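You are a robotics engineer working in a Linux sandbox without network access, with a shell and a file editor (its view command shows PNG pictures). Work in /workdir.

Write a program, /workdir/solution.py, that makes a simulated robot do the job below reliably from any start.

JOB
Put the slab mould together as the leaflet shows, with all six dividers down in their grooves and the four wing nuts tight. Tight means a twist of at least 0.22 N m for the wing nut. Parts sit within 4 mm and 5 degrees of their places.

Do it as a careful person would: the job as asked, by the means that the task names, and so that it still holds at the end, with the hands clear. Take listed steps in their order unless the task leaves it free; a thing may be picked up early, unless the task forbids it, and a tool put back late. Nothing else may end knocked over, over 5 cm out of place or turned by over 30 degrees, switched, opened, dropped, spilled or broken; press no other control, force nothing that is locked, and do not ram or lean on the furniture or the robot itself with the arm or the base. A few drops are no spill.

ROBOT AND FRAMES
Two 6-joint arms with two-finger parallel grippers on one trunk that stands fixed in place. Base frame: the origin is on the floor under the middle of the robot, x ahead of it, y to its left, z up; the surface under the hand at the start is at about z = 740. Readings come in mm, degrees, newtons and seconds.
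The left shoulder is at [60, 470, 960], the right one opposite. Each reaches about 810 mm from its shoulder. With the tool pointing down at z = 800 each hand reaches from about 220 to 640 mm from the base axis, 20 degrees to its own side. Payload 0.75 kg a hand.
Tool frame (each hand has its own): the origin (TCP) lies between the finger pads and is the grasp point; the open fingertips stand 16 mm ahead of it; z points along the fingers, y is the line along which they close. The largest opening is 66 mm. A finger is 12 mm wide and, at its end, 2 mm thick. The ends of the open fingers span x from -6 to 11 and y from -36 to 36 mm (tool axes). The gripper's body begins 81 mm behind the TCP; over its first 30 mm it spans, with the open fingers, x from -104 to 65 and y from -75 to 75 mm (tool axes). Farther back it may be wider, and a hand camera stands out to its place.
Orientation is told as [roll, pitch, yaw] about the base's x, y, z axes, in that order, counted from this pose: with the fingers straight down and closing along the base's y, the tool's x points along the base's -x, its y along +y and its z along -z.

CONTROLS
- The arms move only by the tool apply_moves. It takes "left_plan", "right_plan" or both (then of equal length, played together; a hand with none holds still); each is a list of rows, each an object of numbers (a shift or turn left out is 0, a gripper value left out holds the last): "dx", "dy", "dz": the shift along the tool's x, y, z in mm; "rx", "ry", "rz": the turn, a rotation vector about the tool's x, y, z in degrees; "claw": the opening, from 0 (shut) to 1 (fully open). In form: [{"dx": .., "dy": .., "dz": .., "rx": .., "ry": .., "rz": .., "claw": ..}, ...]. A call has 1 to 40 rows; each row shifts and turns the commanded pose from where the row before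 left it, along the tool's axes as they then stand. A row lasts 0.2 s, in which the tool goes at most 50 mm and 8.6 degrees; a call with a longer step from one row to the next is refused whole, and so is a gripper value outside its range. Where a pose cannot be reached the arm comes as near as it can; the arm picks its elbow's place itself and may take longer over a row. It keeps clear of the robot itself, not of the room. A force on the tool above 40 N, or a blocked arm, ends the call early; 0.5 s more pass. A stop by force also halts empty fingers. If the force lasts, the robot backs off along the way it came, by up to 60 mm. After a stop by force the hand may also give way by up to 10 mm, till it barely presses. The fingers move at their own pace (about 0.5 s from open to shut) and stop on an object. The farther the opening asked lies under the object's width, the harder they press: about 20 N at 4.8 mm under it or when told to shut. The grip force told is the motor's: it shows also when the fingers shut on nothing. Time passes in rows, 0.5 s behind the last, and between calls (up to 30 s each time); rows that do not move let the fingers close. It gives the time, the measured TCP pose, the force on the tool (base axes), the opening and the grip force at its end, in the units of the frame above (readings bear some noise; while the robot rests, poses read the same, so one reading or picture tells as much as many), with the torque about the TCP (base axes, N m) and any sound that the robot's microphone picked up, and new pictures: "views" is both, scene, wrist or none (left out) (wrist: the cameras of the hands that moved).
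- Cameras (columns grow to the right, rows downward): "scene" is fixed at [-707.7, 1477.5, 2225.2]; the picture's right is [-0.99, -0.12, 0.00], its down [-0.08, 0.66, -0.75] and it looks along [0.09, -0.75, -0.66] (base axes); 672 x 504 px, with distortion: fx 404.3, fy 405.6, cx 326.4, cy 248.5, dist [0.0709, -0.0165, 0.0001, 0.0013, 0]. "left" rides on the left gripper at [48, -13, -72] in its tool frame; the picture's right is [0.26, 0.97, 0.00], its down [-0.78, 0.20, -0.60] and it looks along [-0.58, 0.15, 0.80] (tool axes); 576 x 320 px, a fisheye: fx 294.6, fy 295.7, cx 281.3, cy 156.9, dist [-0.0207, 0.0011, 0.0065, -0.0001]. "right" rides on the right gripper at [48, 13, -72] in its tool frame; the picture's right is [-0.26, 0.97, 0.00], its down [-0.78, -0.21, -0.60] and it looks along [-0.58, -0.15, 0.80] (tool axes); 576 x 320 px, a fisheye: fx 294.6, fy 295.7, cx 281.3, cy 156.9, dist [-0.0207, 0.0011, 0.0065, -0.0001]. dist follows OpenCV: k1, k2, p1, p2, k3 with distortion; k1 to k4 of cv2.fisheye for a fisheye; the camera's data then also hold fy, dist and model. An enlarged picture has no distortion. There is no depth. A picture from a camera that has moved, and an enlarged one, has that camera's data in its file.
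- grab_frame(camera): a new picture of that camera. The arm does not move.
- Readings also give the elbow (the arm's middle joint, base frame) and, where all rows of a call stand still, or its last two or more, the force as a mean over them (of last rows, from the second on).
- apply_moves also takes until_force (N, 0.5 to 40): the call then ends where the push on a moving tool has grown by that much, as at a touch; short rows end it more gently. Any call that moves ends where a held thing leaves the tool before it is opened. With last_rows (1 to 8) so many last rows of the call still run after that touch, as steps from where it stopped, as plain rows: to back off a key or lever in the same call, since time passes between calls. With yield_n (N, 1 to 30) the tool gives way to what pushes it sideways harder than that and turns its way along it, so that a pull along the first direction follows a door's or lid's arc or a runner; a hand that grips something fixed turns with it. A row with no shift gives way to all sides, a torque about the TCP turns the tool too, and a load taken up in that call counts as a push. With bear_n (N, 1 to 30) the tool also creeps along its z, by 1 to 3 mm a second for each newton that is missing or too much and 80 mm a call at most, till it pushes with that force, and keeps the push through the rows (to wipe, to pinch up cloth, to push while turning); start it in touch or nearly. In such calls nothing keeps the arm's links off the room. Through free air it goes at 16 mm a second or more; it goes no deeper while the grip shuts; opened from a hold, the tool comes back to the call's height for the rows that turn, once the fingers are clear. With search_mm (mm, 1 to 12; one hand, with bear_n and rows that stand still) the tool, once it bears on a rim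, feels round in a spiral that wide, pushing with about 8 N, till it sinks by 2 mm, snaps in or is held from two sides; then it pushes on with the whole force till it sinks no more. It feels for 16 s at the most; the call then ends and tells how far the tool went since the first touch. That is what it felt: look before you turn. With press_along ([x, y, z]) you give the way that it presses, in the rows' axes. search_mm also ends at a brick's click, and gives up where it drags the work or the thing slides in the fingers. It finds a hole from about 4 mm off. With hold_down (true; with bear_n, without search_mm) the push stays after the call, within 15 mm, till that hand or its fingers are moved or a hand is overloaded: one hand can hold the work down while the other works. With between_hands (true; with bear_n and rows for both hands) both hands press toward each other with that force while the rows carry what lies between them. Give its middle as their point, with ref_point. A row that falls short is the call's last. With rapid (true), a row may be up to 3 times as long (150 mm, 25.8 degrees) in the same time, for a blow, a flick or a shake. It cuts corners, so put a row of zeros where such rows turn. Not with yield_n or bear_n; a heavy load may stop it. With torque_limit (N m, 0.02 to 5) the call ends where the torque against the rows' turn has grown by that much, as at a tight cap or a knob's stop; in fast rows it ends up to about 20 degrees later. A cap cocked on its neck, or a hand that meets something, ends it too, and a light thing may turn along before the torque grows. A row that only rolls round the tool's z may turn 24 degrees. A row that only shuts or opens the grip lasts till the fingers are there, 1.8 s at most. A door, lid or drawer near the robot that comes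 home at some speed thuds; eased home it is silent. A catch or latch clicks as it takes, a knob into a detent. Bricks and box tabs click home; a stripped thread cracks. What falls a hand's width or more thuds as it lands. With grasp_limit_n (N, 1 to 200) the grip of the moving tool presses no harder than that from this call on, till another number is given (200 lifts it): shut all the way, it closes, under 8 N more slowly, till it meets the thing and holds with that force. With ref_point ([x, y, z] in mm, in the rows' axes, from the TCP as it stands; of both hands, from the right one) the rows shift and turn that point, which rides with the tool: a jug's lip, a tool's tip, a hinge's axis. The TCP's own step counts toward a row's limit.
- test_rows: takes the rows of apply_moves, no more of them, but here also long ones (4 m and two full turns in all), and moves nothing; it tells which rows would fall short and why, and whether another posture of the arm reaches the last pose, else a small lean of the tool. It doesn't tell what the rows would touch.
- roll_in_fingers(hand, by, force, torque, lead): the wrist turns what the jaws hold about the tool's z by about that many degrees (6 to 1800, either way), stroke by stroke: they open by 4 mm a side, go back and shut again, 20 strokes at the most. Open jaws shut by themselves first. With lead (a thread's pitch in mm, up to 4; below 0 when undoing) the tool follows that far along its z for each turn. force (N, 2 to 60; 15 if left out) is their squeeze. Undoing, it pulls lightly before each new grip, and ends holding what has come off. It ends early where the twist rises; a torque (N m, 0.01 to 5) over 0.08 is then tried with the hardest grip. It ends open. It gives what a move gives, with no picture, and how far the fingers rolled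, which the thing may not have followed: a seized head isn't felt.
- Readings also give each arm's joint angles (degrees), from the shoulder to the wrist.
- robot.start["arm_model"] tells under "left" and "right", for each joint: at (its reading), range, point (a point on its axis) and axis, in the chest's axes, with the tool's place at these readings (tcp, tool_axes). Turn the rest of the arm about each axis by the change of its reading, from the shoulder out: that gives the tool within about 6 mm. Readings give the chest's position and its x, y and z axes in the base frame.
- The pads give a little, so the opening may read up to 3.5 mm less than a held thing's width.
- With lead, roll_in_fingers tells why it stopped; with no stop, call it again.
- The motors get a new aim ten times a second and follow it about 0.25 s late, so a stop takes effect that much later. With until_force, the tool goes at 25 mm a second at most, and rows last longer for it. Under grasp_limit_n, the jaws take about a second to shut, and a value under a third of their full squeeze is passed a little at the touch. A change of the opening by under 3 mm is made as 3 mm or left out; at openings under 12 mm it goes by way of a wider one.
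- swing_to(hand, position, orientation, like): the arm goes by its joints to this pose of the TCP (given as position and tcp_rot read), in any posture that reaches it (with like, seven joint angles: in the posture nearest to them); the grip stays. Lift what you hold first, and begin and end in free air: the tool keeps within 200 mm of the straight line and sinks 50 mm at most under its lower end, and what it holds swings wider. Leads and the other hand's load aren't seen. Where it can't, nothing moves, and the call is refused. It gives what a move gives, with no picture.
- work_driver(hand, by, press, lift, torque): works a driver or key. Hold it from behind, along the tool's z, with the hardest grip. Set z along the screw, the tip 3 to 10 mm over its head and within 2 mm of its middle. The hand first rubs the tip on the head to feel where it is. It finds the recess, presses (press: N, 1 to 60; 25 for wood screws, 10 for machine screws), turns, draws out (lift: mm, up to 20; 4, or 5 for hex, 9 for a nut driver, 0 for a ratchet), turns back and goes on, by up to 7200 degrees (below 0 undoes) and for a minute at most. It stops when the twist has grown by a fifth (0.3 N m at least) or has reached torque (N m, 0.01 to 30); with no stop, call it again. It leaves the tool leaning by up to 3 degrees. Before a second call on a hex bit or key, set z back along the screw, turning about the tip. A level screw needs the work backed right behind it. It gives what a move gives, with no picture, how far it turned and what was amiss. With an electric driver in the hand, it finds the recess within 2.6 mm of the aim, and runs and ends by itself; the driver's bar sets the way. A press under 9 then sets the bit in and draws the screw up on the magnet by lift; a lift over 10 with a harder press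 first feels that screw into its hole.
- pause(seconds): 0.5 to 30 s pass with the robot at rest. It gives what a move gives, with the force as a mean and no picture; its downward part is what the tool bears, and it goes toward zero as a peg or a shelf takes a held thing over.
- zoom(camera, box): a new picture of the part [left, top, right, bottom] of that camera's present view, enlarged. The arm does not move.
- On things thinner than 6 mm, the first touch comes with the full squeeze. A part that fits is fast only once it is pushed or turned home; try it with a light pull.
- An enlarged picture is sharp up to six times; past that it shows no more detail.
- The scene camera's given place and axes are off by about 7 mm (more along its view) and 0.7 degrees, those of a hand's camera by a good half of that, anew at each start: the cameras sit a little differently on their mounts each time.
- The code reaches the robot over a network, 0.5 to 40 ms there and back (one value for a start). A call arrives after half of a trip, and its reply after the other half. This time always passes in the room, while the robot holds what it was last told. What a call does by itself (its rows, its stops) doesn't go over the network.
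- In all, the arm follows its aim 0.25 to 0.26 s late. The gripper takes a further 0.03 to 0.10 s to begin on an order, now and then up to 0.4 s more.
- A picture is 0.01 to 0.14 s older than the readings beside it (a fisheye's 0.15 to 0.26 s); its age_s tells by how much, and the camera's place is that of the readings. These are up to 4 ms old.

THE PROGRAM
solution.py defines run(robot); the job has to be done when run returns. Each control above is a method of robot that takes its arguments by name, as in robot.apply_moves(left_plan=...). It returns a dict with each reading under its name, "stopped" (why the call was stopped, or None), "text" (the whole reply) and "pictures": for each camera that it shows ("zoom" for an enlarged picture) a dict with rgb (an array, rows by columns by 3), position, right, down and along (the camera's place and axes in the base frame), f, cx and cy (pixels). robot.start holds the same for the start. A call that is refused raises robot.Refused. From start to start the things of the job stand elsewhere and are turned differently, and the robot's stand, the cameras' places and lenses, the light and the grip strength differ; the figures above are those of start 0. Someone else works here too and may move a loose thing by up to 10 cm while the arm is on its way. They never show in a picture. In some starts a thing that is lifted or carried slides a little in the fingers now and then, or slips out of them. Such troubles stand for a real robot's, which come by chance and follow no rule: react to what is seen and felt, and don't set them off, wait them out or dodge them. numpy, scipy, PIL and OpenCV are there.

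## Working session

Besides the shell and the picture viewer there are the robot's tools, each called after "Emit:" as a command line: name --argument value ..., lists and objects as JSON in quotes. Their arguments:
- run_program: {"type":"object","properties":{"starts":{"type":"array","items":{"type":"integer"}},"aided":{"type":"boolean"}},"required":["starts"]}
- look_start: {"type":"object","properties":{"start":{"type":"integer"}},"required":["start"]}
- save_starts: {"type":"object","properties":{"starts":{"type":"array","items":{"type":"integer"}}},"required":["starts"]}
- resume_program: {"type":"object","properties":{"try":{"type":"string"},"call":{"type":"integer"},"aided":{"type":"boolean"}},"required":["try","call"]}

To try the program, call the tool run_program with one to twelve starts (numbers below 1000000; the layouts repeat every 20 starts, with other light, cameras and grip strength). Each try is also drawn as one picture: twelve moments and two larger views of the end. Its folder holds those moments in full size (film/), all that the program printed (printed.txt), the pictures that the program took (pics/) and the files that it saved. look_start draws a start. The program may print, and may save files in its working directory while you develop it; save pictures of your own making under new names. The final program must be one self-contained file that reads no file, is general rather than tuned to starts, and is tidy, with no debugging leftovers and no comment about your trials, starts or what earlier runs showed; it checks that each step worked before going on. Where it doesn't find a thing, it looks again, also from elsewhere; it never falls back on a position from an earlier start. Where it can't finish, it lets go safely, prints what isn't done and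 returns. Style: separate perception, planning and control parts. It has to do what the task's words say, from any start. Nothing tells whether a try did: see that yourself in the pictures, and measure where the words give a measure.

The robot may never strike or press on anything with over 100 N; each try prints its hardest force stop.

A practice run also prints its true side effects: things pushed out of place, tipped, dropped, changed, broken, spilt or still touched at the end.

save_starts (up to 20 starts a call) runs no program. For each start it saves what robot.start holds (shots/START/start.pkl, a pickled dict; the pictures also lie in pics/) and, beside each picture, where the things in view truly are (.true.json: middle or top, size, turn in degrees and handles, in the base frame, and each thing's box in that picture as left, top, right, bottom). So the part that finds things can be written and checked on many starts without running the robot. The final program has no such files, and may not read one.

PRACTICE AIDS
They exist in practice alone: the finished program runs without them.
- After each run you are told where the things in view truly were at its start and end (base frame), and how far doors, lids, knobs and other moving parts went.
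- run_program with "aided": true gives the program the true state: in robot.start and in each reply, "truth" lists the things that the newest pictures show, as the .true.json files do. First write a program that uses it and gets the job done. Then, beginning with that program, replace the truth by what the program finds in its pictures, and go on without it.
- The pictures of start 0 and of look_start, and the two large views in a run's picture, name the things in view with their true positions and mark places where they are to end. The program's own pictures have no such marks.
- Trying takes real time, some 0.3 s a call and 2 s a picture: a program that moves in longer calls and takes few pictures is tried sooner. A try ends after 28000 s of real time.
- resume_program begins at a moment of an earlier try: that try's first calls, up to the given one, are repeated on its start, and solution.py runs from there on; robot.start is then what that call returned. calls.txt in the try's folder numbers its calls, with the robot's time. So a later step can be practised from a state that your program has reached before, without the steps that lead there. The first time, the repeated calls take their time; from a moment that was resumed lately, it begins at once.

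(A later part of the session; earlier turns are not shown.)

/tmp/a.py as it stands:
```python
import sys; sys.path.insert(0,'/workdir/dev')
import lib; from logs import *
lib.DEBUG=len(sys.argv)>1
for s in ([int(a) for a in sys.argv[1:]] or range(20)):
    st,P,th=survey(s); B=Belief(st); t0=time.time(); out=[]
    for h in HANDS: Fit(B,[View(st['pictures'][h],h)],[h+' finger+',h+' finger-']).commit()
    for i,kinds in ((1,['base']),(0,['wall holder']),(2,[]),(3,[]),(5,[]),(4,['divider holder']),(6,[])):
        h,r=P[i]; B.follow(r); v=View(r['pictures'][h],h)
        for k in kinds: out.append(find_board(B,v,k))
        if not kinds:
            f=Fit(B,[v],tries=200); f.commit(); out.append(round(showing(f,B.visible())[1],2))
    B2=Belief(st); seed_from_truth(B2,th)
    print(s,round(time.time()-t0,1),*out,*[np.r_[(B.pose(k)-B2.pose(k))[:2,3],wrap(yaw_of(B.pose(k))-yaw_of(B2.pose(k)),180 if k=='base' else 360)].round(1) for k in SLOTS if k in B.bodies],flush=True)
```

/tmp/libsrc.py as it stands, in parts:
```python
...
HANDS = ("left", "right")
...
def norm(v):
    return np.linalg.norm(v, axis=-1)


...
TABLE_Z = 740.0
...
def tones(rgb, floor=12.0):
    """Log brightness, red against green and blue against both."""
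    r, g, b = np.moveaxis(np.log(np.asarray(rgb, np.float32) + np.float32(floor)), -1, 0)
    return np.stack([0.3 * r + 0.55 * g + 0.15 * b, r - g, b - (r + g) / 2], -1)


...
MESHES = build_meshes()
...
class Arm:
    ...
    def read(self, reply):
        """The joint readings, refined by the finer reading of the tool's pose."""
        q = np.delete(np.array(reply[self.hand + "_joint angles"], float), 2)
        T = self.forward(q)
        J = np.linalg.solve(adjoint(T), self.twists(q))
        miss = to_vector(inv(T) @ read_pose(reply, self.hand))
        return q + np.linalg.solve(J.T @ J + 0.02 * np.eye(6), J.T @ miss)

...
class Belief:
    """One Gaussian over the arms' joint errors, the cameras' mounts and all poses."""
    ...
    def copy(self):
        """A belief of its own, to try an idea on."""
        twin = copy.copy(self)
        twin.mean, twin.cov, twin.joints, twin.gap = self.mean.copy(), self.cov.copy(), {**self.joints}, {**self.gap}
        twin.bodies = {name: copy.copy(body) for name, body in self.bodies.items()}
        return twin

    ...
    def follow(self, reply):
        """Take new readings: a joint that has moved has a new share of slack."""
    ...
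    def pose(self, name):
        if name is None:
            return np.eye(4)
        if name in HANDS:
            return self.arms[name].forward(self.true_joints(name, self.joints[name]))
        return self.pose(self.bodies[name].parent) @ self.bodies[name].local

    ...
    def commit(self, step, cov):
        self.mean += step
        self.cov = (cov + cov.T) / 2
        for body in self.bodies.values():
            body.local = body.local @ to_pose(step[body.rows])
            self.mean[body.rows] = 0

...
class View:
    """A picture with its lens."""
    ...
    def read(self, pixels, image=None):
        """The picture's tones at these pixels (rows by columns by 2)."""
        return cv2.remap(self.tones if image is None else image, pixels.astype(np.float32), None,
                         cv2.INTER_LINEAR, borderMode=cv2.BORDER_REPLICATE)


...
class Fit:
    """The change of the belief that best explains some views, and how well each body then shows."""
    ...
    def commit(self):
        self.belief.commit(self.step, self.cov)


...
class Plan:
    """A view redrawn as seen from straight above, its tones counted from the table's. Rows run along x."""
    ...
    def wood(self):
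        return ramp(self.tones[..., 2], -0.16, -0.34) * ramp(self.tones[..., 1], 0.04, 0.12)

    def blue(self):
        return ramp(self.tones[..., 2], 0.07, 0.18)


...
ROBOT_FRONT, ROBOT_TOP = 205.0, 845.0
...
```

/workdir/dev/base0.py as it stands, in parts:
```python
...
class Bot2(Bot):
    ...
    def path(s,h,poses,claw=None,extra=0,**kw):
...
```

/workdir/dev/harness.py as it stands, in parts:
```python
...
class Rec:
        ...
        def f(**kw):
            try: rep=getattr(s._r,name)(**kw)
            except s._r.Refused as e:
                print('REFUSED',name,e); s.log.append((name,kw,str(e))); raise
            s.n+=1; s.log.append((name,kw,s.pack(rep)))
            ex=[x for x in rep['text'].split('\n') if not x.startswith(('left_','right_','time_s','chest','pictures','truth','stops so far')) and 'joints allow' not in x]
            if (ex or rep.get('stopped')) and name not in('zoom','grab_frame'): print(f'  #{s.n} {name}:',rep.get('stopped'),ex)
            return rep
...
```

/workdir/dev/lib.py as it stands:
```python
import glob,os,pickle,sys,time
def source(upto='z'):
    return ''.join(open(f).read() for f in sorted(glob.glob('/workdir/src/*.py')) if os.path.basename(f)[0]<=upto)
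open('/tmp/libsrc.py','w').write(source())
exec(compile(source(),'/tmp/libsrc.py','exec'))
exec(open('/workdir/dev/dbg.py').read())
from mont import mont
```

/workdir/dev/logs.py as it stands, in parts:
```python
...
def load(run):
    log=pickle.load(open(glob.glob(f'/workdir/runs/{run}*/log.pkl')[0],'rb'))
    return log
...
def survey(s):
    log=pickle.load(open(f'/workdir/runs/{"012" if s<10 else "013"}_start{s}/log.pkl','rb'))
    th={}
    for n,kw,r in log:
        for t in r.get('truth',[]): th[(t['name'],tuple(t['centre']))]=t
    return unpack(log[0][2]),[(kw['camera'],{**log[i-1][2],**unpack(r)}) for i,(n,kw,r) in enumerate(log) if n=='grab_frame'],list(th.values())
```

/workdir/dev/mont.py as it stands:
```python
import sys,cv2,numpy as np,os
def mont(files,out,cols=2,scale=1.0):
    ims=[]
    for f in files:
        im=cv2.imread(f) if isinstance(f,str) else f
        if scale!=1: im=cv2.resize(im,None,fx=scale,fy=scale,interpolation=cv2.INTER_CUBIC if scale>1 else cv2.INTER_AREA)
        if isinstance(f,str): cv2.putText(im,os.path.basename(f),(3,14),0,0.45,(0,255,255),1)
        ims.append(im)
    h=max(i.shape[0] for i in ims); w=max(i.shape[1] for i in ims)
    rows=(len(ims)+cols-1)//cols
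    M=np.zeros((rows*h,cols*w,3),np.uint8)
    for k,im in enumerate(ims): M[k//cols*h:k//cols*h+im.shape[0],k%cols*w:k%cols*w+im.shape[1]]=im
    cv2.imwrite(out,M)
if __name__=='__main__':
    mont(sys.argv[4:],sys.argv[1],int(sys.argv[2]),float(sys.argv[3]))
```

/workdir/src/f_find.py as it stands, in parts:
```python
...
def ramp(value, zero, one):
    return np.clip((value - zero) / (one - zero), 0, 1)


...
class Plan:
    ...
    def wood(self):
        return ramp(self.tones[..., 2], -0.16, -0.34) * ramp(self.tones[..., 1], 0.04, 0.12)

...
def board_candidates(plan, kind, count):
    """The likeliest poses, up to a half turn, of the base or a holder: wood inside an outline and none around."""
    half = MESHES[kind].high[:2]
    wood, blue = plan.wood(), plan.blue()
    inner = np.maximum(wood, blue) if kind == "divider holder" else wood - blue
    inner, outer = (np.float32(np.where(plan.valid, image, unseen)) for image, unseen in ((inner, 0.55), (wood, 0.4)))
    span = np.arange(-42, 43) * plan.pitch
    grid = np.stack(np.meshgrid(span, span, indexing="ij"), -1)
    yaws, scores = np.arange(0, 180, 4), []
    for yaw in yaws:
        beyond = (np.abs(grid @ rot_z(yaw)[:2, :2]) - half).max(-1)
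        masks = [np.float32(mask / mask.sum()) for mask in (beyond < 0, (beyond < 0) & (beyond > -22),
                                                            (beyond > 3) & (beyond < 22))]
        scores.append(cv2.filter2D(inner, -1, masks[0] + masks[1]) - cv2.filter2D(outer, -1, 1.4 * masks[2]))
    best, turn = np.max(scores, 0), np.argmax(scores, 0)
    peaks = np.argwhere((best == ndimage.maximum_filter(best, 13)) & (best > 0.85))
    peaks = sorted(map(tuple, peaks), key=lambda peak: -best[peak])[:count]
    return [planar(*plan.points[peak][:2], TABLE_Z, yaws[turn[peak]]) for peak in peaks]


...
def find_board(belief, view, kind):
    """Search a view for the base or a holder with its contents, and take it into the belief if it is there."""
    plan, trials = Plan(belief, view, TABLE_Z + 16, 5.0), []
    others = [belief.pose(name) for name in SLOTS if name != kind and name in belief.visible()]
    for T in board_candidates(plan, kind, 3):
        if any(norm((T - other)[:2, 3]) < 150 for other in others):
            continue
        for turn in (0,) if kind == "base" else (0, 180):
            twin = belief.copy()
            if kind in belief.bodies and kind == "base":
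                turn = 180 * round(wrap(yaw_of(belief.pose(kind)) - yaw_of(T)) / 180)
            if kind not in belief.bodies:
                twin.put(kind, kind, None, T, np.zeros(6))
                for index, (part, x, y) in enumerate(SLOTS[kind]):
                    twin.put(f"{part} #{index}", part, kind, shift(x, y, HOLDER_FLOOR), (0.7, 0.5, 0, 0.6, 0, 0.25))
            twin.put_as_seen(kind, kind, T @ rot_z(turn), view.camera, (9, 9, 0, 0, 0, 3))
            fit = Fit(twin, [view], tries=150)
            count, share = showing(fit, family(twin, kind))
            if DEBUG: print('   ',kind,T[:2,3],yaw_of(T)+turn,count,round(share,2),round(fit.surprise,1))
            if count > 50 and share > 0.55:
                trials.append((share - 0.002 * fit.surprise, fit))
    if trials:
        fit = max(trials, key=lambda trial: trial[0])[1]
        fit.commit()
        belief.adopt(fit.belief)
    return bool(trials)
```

```bash
cd /workdir; python3 /tmp/a.py 3 10 15 19 | grep -v "wall holder"; cat > /tmp/b.py <<'E'
import sys; sys.path.insert(0,'/workdir/dev')
import lib; from logs import *
ims=[]
for s,i in ((3,1),(19,1),(10,4),(15,4),(19,4)):
    st,P,th=survey(s); B=Belief(st); h,r=P[i]; B.follow(r); v=View(r['pictures'][h],h); p=Plan(B,v,756,5.)
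    im=np.stack([p.blue(),p.wood(),~p.valid*.4],-1)*255
    ims+=[cv2.resize(v.rgb[...,::-1],(562,312)),cv2.resize(im.astype('u1'),(562,312),interpolation=0)]
mont(ims,'/tmp/m.png',4,.75)
E
python3 /tmp/b.py
```

```text
    base [425. 440.] 172.0 119.0 0.5 7.7
    base [535. 425.] 172.0 140.0 0.38 13.0
    base [480. 380.] 84.0 93.0 0.37 3.4
    divider holder [ 395. -225.] 176.0 403.0 0.57 14.1
    divider holder [ 395. -225.] 356.0 436.0 0.79 17.2
    divider holder [ 390. -270.] 176.0 395.0 0.48 15.1
    divider holder [ 390. -270.] 356.0 420.0 0.59 19.9
3 2.8 False True 0.93 0.7 0.98 True 0.79 [ 2.2 -6.7 -0.4] [-2.8 -6.2 -0.7]
    base [520. 100.] 84.0 185.0 0.75 3.4
    base [510. 415.] 4.0 72.0 0.56 4.6
    base [520. 365.] 96.0 204.0 0.19 0.9
    divider holder [ 485. -265.] 84.0 373.0 0.08 22.0
    divider holder [ 485. -265.] 264.0 316.0 0.1 33.5
10 2.5 True True 0.8 0.81 0.94 False 0.92 [ 4.2 -0.   0.3] [ 1.8 -0.1  0.2]
    base [530.  95.] 92.0 203.0 0.83 1.8
    base [550. 435.] 176.0 90.0 0.42 21.4
    base [480.  50.] 0.0 98.0 0.48 3.1
    divider holder [ 465. -280.] 84.0 392.0 0.08 15.0
    divider holder [ 465. -280.] 264.0 389.0 0.06 9.6
15 2.9 True True 0.9 0.71 0.89 False 0.88 [ 2.4 -7.  -1. ] [ 7.6 -5.  -1. ]
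    base [510. 345.] 176.0 117.0 0.29 14.9
    base [565. 340.] 176.0 126.0 0.2 8.7
    divider holder [ 465. -315.] 88.0 370.0 0.19 33.4
    divider holder [ 465. -315.] 268.0 326.0 0.13 16.4
    divider holder [465. -25.] 84.0 196.0 0.02 6.9
    divider holder [465. -25.] 264.0 191.0 0.02 4.7
    divider holder [ 470. -205.] 0.0 380.0 0.17 10.6
    divider holder [ 470. -205.] 180.0 382.0 0.27 26.2
19 2.9 False True 0.77 0.8 0.99 False 0.85 [-11.1  -3.2  -0. ]
```

View /tmp/m.png

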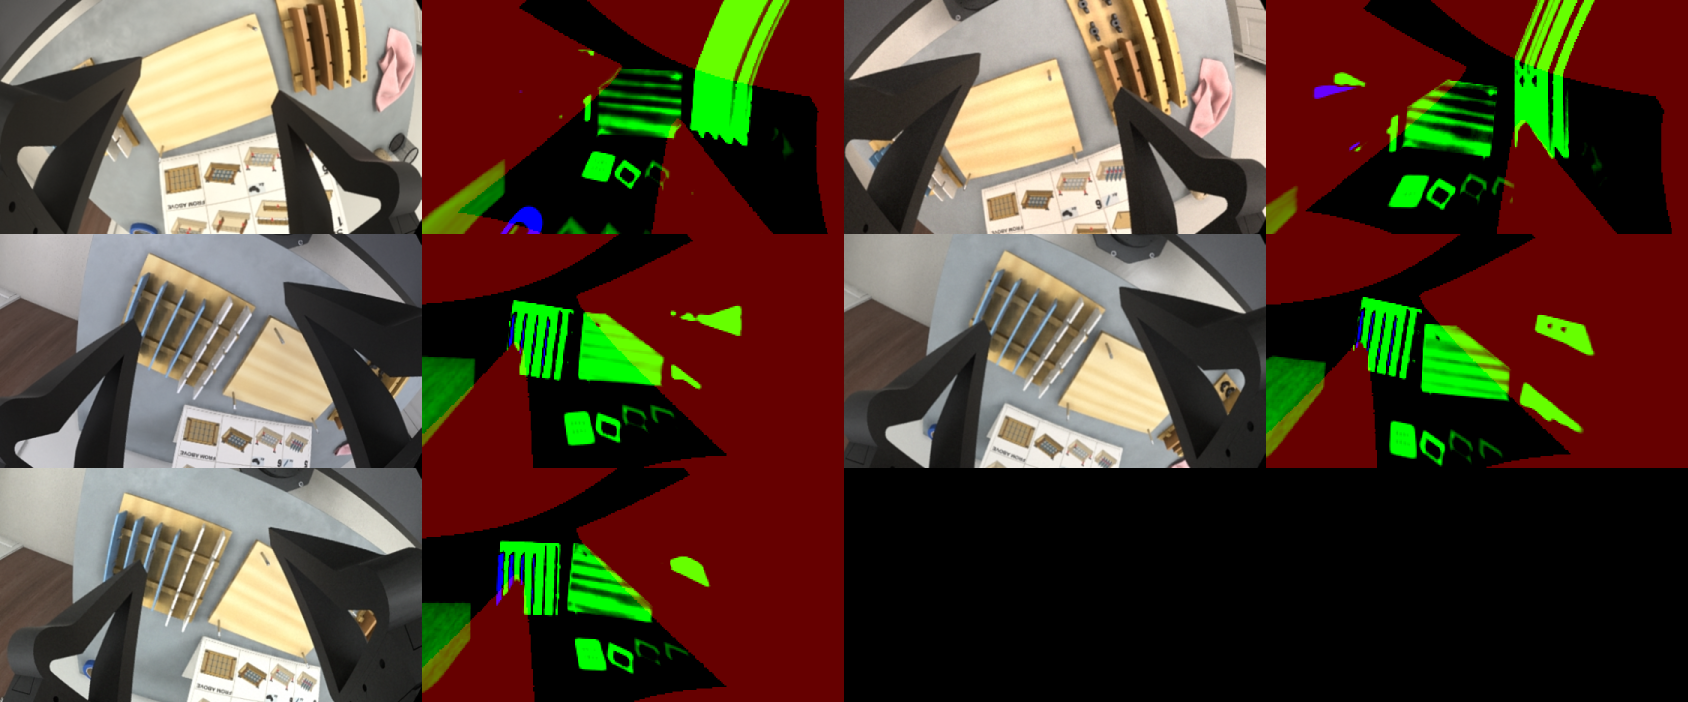

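```bash
cd /workdir; python3 - <<'E'
s=open('src/f_find.py').read()
s=s.replace("return ramp(self.tones[..., 2], -0.16, -0.34) * ramp(self.tones[..., 1], 0.04, 0.12)","return ramp(self.tones[..., 2], -0.08, -0.2)")
s=s.replace('''    inner = np.maximum(wood, blue) if kind == "divider holder" else wood - blue
''','''    inner = ndimage.grey_closing(np.maximum(wood, blue), 5) if kind == "divider holder" else wood - blue
''')
s=s.replace('''        for turn in (0,) if kind == "base" else (0, 180):''','''        for turn in range(0, 360, {"base": 360, "wall holder": 180, "divider holder": 90}[kind]):''')
s=s.replace("(best > 0.85)","(best > 0.7)")
open('src/f_find.py','w').write(s)
E
python3 /tmp/a.py $(seq 0 19) > /tmp/o.txt; grep -v "^    " /tmp/o.txt; python3 - <<'E'
# best and runner-up share per search
import re
cur=[];last=None
for l in open('/tmp/o.txt'):
    if l.startswith('    '):
        k=l.split('[')[0].strip(); v=l.split(']')[1].split(); cur.append((k,float(v[1]),float(v[2]),float(v[3])))
    else:
        print(l.split()[0],*[f"{k[:4]} {sorted([(c[2],int(c[1]),int(c[3])) for c in cur if c[0]==k],reverse=True)[:2]}" for k in('base','wall holder','divider holder')]); cur=[]
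E
```

```text
0 3.5 True True 0.81 0.79 0.89 True 0.83 [2.5 2.5 0.1] [ 2.3  2.8 -0.3] [ 2.3  1.7 -0.2]
1 3.9 True True 0.87 0.77 0.88 True 0.86 [-5.3 -1.6 -0.2] [-2.9  0.3  0. ] [-6.1 -1.7 -0. ]
2 3.4 True True 0.85 0.72 0.91 True 0.82 [-0.1 -4.5 -1.1] [ 4.1 -3.1 -0.6] [-3.9 -4.3 -0.9]
3 3.9 True True 0.87 0.71 0.88 True 0.82 [-0.7 -4.3 -0.8] [ 1.2 -3.4 -0. ] [-4.4 -4.5 -0.8]
4 3.9 True True 0.93 0.77 0.86 True 0.89 [ 1.7 -1.3  0.1] [ 3.   0.6 -0.5] [-0.6 -1.2 -0.7]
5 3.0 True True 0.92 0.68 0.88 True 0.81 [-4.1  2.6  0.6] [-5.9  2.7  0.7] [-1.9  2.7  0.7]
6 3.8 True True 0.86 0.7 0.85 True 0.8 [-2.9 -2.5 -0.1] [-4.5 -1.9  0. ] [-1.2 -3.1  0.2]
7 3.6 True True 0.84 0.82 0.9 True 0.83 [-1.1 -3.8 -0.5] [ 0.5 -2.8 -1. ] [-4.4 -3.1 -0.3]
8 4.4 True True 0.82 0.77 0.92 True 0.81 [ 0.2 -0.   0.5] [ 0.4  0.5 -0. ] [ 1.2 -0.5  0.4]
9 4.3 True True 0.86 0.7 0.91 True 0.8 [-2.  -1.3 -0.6] [-0.9 -0.6 -0.4] [-4.1 -1.6  0. ]
10 4.1 True True 0.81 0.81 0.94 True 0.85 [ 3.7 -0.6  0.3] [ 1.4 -0.6  0.1] [ 5.2 -0.9  0.6]
11 4.3 True True 0.86 0.75 0.88 True 0.82 [-6.6  0.1  0.4] [-6.6  1.2 -0. ] [-6.1  0.2 -0. ]
12 4.5 True True 0.84 0.71 0.86 True 0.81 [ 1.2 -5.7 -0.6] [ 2.2 -5.5 -0.3] [-0.2 -6.8 -0.4]
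13 4.0 True True 0.81 0.78 0.9 True 0.74 [-2.   3.3  0.2] [-4.8  3.6  0.6] [0.4 2.5 0.7]
14 3.3 True True 0.79 0.71 0.83 True 0.73 [-2.1  2.2  0. ] [-2.5  2.2  0.1] [-1.2  3.1  0.3]
15 3.9 True True 0.9 0.71 0.89 True 0.82 [ 3.1 -7.2 -0.9] [ 7.6 -5.1 -0.9] [-1.3 -6.  -0.8]
16 3.5 True True 0.82 0.71 0.92 True 0.77 [-5.9 -2.4 -0. ] [-5.  -2.1 -0.6] [-8.6 -2.9 -0.5]
17 3.8 True True 0.85 0.71 0.89 True 0.86 [-7.6 -2.8 -0.6] [-3.4 -1.3 -1.1] [-10.7  -2.7  -0.6]
18 3.1 True True 0.85 0.84 0.83 True 0.89 [ 1.7 -5.6 -1. ] [ 3.1 -4.2 -0.1] [-1.5 -5.  -0.6]
19 3.6 True True 0.82 0.8 0.91 True 0.83 [-10.1   1.4  -0. ] [-11.3   2.   -0.3] [-9.1  2.1 -0.3]
0 base [(0.73, 95, 1), (0.34, 148, 3)] wall [(0.87, 322, 28), (0.32, 357, 28)] divi [(0.76, 368, 15), (0.58, 349, 20)]
1 base [(0.74, 140, 2), (0.46, 154, 6)] wall [(0.79, 424, 8), (0.37, 374, 59)] divi [(0.74, 384, 12), (0.62, 338, 16)]
2 base [(0.78, 125, 0), (0.53, 152, 10)] wall [(0.71, 465, 23), (0.35, 461, 104)] divi [(0.72, 384, 11), (0.57, 367, 12)]
3 base [(0.73, 98, 3), (0.51, 119, 9)] wall [(0.71, 396, 16), (0.26, 382, 30)] divi [(0.8, 432, 11), (0.57, 403, 9)]
4 base [(0.78, 186, 0), (0.45, 188, 1)] wall [(0.75, 484, 10), (0.31, 520, 163)] divi [(0.92, 378, 6), (0.64, 397, 16)]
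5 base [(0.87, 182, 0), (0.48, 159, 8)] wall [(0.67, 468, 5), (0.34, 468, 41)] divi [(0.79, 360, 15), (0.55, 392, 14)]
6 base [(0.78, 98, 1), (0.5, 129, 10)] wall [(0.75, 431, 4), (0.33, 451, 87)] divi [(0.78, 360, 11), (0.59, 392, 22)]
7 base [(0.78, 206, 1), (0.47, 144, 2)] wall [(0.86, 508, 10), (0.34, 470, 86)] divi [(0.72, 310, 12), (0.57, 312, 17)]
8 base [(0.78, 119, 3), (0.35, 119, 4)] wall [(0.75, 441, 13), (0.35, 378, 33)] divi [(0.71, 350, 12), (0.54, 381, 56)]
9 base [(0.63, 120, 1), (0.55, 99, 15)] wall [(0.72, 410, 22), (0.28, 417, 29)] divi [(0.75, 385, 20), (0.58, 379, 14)]
10 base [(0.77, 183, 2), (0.54, 85, 8)] wall [(0.77, 504, 22), (0.34, 468, 54)] divi [(0.8, 350, 8), (0.57, 381, 11)]
11 base [(0.59, 143, 9), (0.43, 130, 11)] wall [(0.68, 454, 14), (0.36, 507, 264)] divi [(0.76, 320, 10), (0.64, 353, 11)]
12 base [(0.64, 121, 9), (0.42, 154, 4)] wall [(0.72, 449, 19), (0.27, 416, 21)] divi [(0.81, 389, 18), (0.56, 290, 18)]
13 base [(0.7, 100, 2), (0.31, 99, 4)] wall [(0.78, 445, 21), (0.33, 421, 40)] divi [(0.72, 389, 11), (0.62, 329, 15)]
14 base [(0.66, 125, 1), (0.51, 105, 9)] wall [(0.7, 448, 15), (0.33, 408, 72)] divi [(0.7, 294, 12), (0.56, 278, 11)]
15 base [(0.83, 203, 1), (0.49, 98, 2)] wall [(0.74, 452, 5), (0.4, 456, 50)] divi [(0.73, 347, 19), (0.54, 341, 20)]
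16 base [(0.8, 128, 2), (0.46, 69, 5)] wall [(0.78, 460, 11), (0.39, 425, 44)] divi [(0.74, 397, 10), (0.58, 392, 10)]
17 base [(0.8, 125, 1), (0.47, 111, 13)] wall [(0.74, 424, 14), (0.38, 438, 60)] divi [(0.72, 335, 9), (0.57, 333, 11)]
18 base [(0.83, 211, 3), (0.39, 87, 6)] wall [(0.87, 532, 12), (0.42, 503, 68)] divi [(0.78, 253, 13), (0.55, 247, 13)]
19 base [(0.72, 152, 2), (0.32, 130, 1)] wall [(0.8, 438, 16), (0.35, 425, 58)] divi [(0.73, 313, 10), (0.58, 282, 11)]
```

```bash
cd /workdir; cat >> src/f_find.py <<'E'


def find_table_front(belief, views):
    """The x of the table's near edge: the first step in tone on the way from the things towards the robot."""
    steps = []
    for view in views:
        plan = Plan(belief, view, TABLE_Z, 3.0)
        bare = plan.valid & ~ndimage.binary_dilation(plan.tones[..., 2] < -0.3, iterations=4)
        bare &= np.abs(plan.points[..., 1] - 150) < 400
        step = norm((plan.tones[3:] - plan.tones[:-3]) / (0.2, 0.06, 0.06))
        steps.append(np.where(bare[3:] & bare[:-3], ndimage.maximum_filter1d(step, 3, axis=0), np.nan))
    steps, xs = np.concatenate(steps, 1), plan.points[1:-2, 0, 0] + 1.5
    edge = ((steps > 1).sum(1) > 0.55 * np.isfinite(steps).sum(1) + 10) & (xs < belief.pose("base")[0, 3] - 90)
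    return max(xs[edge].max(initial=0) - 6, ROBOT_FRONT - 10)


def dark_spots(belief, view, height=TABLE_Z + 16):
    """Places on the table with a dark grey patch of about a nut's size."""
    plan = Plan(belief, view, height, 1.5)
    dark = (plan.tones[..., 0] < -0.3) & (plan.tones[..., 2] > -0.3) & (plan.tones[..., 2] < 0.12)
    dark = ndimage.binary_opening(ndimage.binary_closing(dark, iterations=2), iterations=1)
    labels, count = ndimage.label(dark)
    spots = []
    for label, box in enumerate(ndimage.find_objects(labels), 1):
        patch = labels[box] == label
        points = plan.points[box][patch]
        if 130 < len(points) * plan.pitch ** 2 < 2400 and plan.valid[box][patch].mean() > 0.8 \
                and points[:, 0].min() > belief.front - 15 and np.ptp(points, axis=0).max() < 100:
            spots.append(points.mean(0))
    return spots
E
cat > /tmp/a.py <<'E'
import sys; sys.path.insert(0,'/workdir/dev')
import lib; from logs import *
lib.DEBUG=False
for s in range(20):
    st,P,th=survey(s); B=Belief(st); snaps=[]
    for h in HANDS: Fit(B,[View(st['pictures'][h],h)],[h+' finger+',h+' finger-']).commit()
    for i,kinds in ((1,['base']),(0,['wall holder']),(2,[]),(3,[]),(5,[]),(4,['divider holder']),(6,[])):
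        h,r=P[i]; B.follow(r); v=View(r['pictures'][h],h)
        for k in kinds: find_board(B,v,k)
        if not kinds: f=Fit(B,[v],tries=200); f.commit()
    for i in range(7):
        h,r=P[i]; B.follow(r); v=View(r['pictures'][h],h); Fit(B,[v],tries=200).commit(); c=B.copy()
        for b in c.bodies.values(): b.mesh=None
        snaps.append((c,v.rgb,h))
    pickle.dump(snaps,open(f'/tmp/snap{s}.pkl','wb'))
E
python3 /tmp/a.py; cat >> dev/logs.py <<'E'
def snaps(s):
    st,P,th=survey(s); out=[]
    for (B,rgb,h),(h,r) in zip(pickle.load(open(f'/tmp/snap{s}.pkl','rb')),P):
        for b in B.bodies.values(): b.mesh=MESHES.get(b.kind)
        out.append((B,View(r['pictures'][h],h)))
    return out,th
E
cat > /tmp/b.py <<'E'
import sys; sys.path.insert(0,'/workdir/dev')
import lib; from logs import *
for s in range(20):
    S,th=snaps(s); N=np.array([t['centre'][:2] for t in th if t['name']=='wing nut']); o=[]
    fr=[round(find_table_front(B,[v])) for B,v in S]
    for i in (0,1,3):
        B,v=S[i]; B.front=fr[2]; sp=np.array(dark_spots(B,v)).reshape(-1,3)[:,:2]; d=norm(sp[:,None]-N)
        o.append((int((d.min(0,initial=99)<16).sum()),[tuple(p) for p in sp[d.min(1)>16].round().astype(int).tolist()]))
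    print(s,fr,o)
E
python3 /tmp/b.py
```

```text
0 [195, 200, 200, 195, 200, 200, 200] [(3, [(353, -151), (549, 495), (615, 551), (647, 583), (683, 262), (787, 290), (883, 591), (884, 489)]), (2, [(610, 559), (704, 51), (719, 41), (794, 117)]), (2, [(571, 399)])]
1 [338, 340, 340, 340, 338, 338, 340] [(3, [(578, 288), (695, 541), (765, 600)]), (4, [(564, -117), (759, 610), (886, -96)]), (2, [])]
2 [195, 242, 244, 195, 242, 244, 242] [(3, [(606, 563), (628, 396), (672, 598), (758, 243), (883, 264)]), (2, [(610, 567), (663, 607), (741, 21), (763, 26), (855, 93), (866, 194)]), (2, [(617, 351)])]
3 [344, 195, 196, 344, 195, 195, 195] [(2, [(728, 276), (845, 294), (883, 677), (888, 573)]), (0, [(559, 616), (608, 655), (715, 58), (813, 124), (883, 671), (893, -367)]), (2, [])]
4 [296, 296, 296, 298, 292, 296, 296] [(4, [(591, 367), (791, 266), (882, 307)]), (2, [(484, -89), (563, -134), (663, 674), (711, 714), (839, 69), (857, 58)]), (2, [])]
5 [290, 290, 290, 290, 292, 290, 292] [(4, [(792, 388), (826, 153)]), (2, [(455, -20), (480, -83), (497, -132), (576, 0), (565, -107), (629, 652), (652, 679), (703, 717)]), (4, [])]
6 [195, 195, 195, 195, 195, 195, 195] [(3, [(379, -168), (673, 241), (759, 277), (772, 147)]), (0, [(549, 619), (604, 657), (707, 40), (723, 29), (788, 105)]), (2, [(228, 843), (563, 428), (563, 483)])]
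7 [292, 292, 296, 298, 290, 292, 292] [(3, [(650, 494), (692, 264), (718, 547), (719, 298), (800, 212)]), (4, [(561, 673), (661, 515), (718, 553), (823, 7), (814, 21), (845, -3)]), (0, [])]
8 [195, 244, 242, 195, 244, 244, 244] [(2, [(656, 602), (613, 421), (619, 317), (699, 634), (719, 281), (810, 325)]), (1, [(656, 612), (762, 82), (779, 73), (850, 156)]), (0, [(278, 834)])]
9 [195, 242, 244, 195, 242, 242, 242] [(2, [(662, 596)]), (0, [(659, 606), (729, 180), (756, -36), (777, -57), (843, 234), (853, 104), (860, 3)]), (2, [(252, 865), (584, 444)])]
10 [195, 248, 248, 195, 248, 248, 250] [(3, [(663, 597), (834, 216)]), (1, [(657, 609), (781, -17), (855, 147), (864, 47)]), (3, [(587, 446)])]
11 [195, 238, 238, 195, 236, 238, 238] [(4, [(458, 421), (546, 421), (866, 251)]), (2, [(474, -26), (539, -25), (598, 731), (649, 772), (768, 128)]), (3, [])]
12 [244, 244, 244, 248, 248, 248, 244] [(3, []), (1, [(523, -183), (610, 617), (778, -26), (844, 145), (853, 44)]), (3, [])]
13 [195, 244, 242, 195, 242, 242, 248] [(3, [(591, 494), (664, 470), (656, 553)]), (2, [(530, 673), (561, 207), (652, 561), (743, 155), (771, -83), (861, 200), (863, 69), (863, -32)]), (1, [])]
14 [195, 244, 242, 195, 242, 242, 244] [(3, [(592, 543), (665, 516), (662, 598)]), (0, [(603, 573), (655, 609), (766, -111), (757, -82), (852, 46), (849, -55)]), (2, [(589, 427)])]
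15 [296, 296, 302, 302, 296, 296, 296] [(4, [(503, 292), (589, 281), (665, 560), (726, 595)]), (2, [(579, 702), (722, 602), (829, -116)]), (3, [])]
16 [195, 236, 238, 195, 238, 238, 236] [(4, [(592, 547), (811, 156)]), (2, [(546, 714), (597, 570), (652, 607), (775, -69), (830, 88), (846, -10)]), (3, [(600, 451), (603, 399)])]
17 [195, 236, 238, 195, 236, 236, 232] [(4, [(255, 795), (481, 297), (541, 301), (663, 598), (731, 277), (823, 321), (842, 192)]), (2, [(593, 536), (602, 569), (654, 608), (776, 80), (794, 70), (861, 152)]), (3, [(276, 823), (605, 450)])]
18 [296, 296, 298, 302, 292, 296, 296] [(3, [(652, 488), (727, 460), (721, 544)]), (4, [(457, 660), (655, 497), (718, 551), (812, 133), (844, -99)]), (0, [])]
19 [195, 236, 232, 195, 236, 236, 238] [(3, [(651, 550), (682, 582), (828, 216)]), (2, [(529, 674), (647, 557), (731, -15), (823, 42), (829, 143)]), (2, [])]
```

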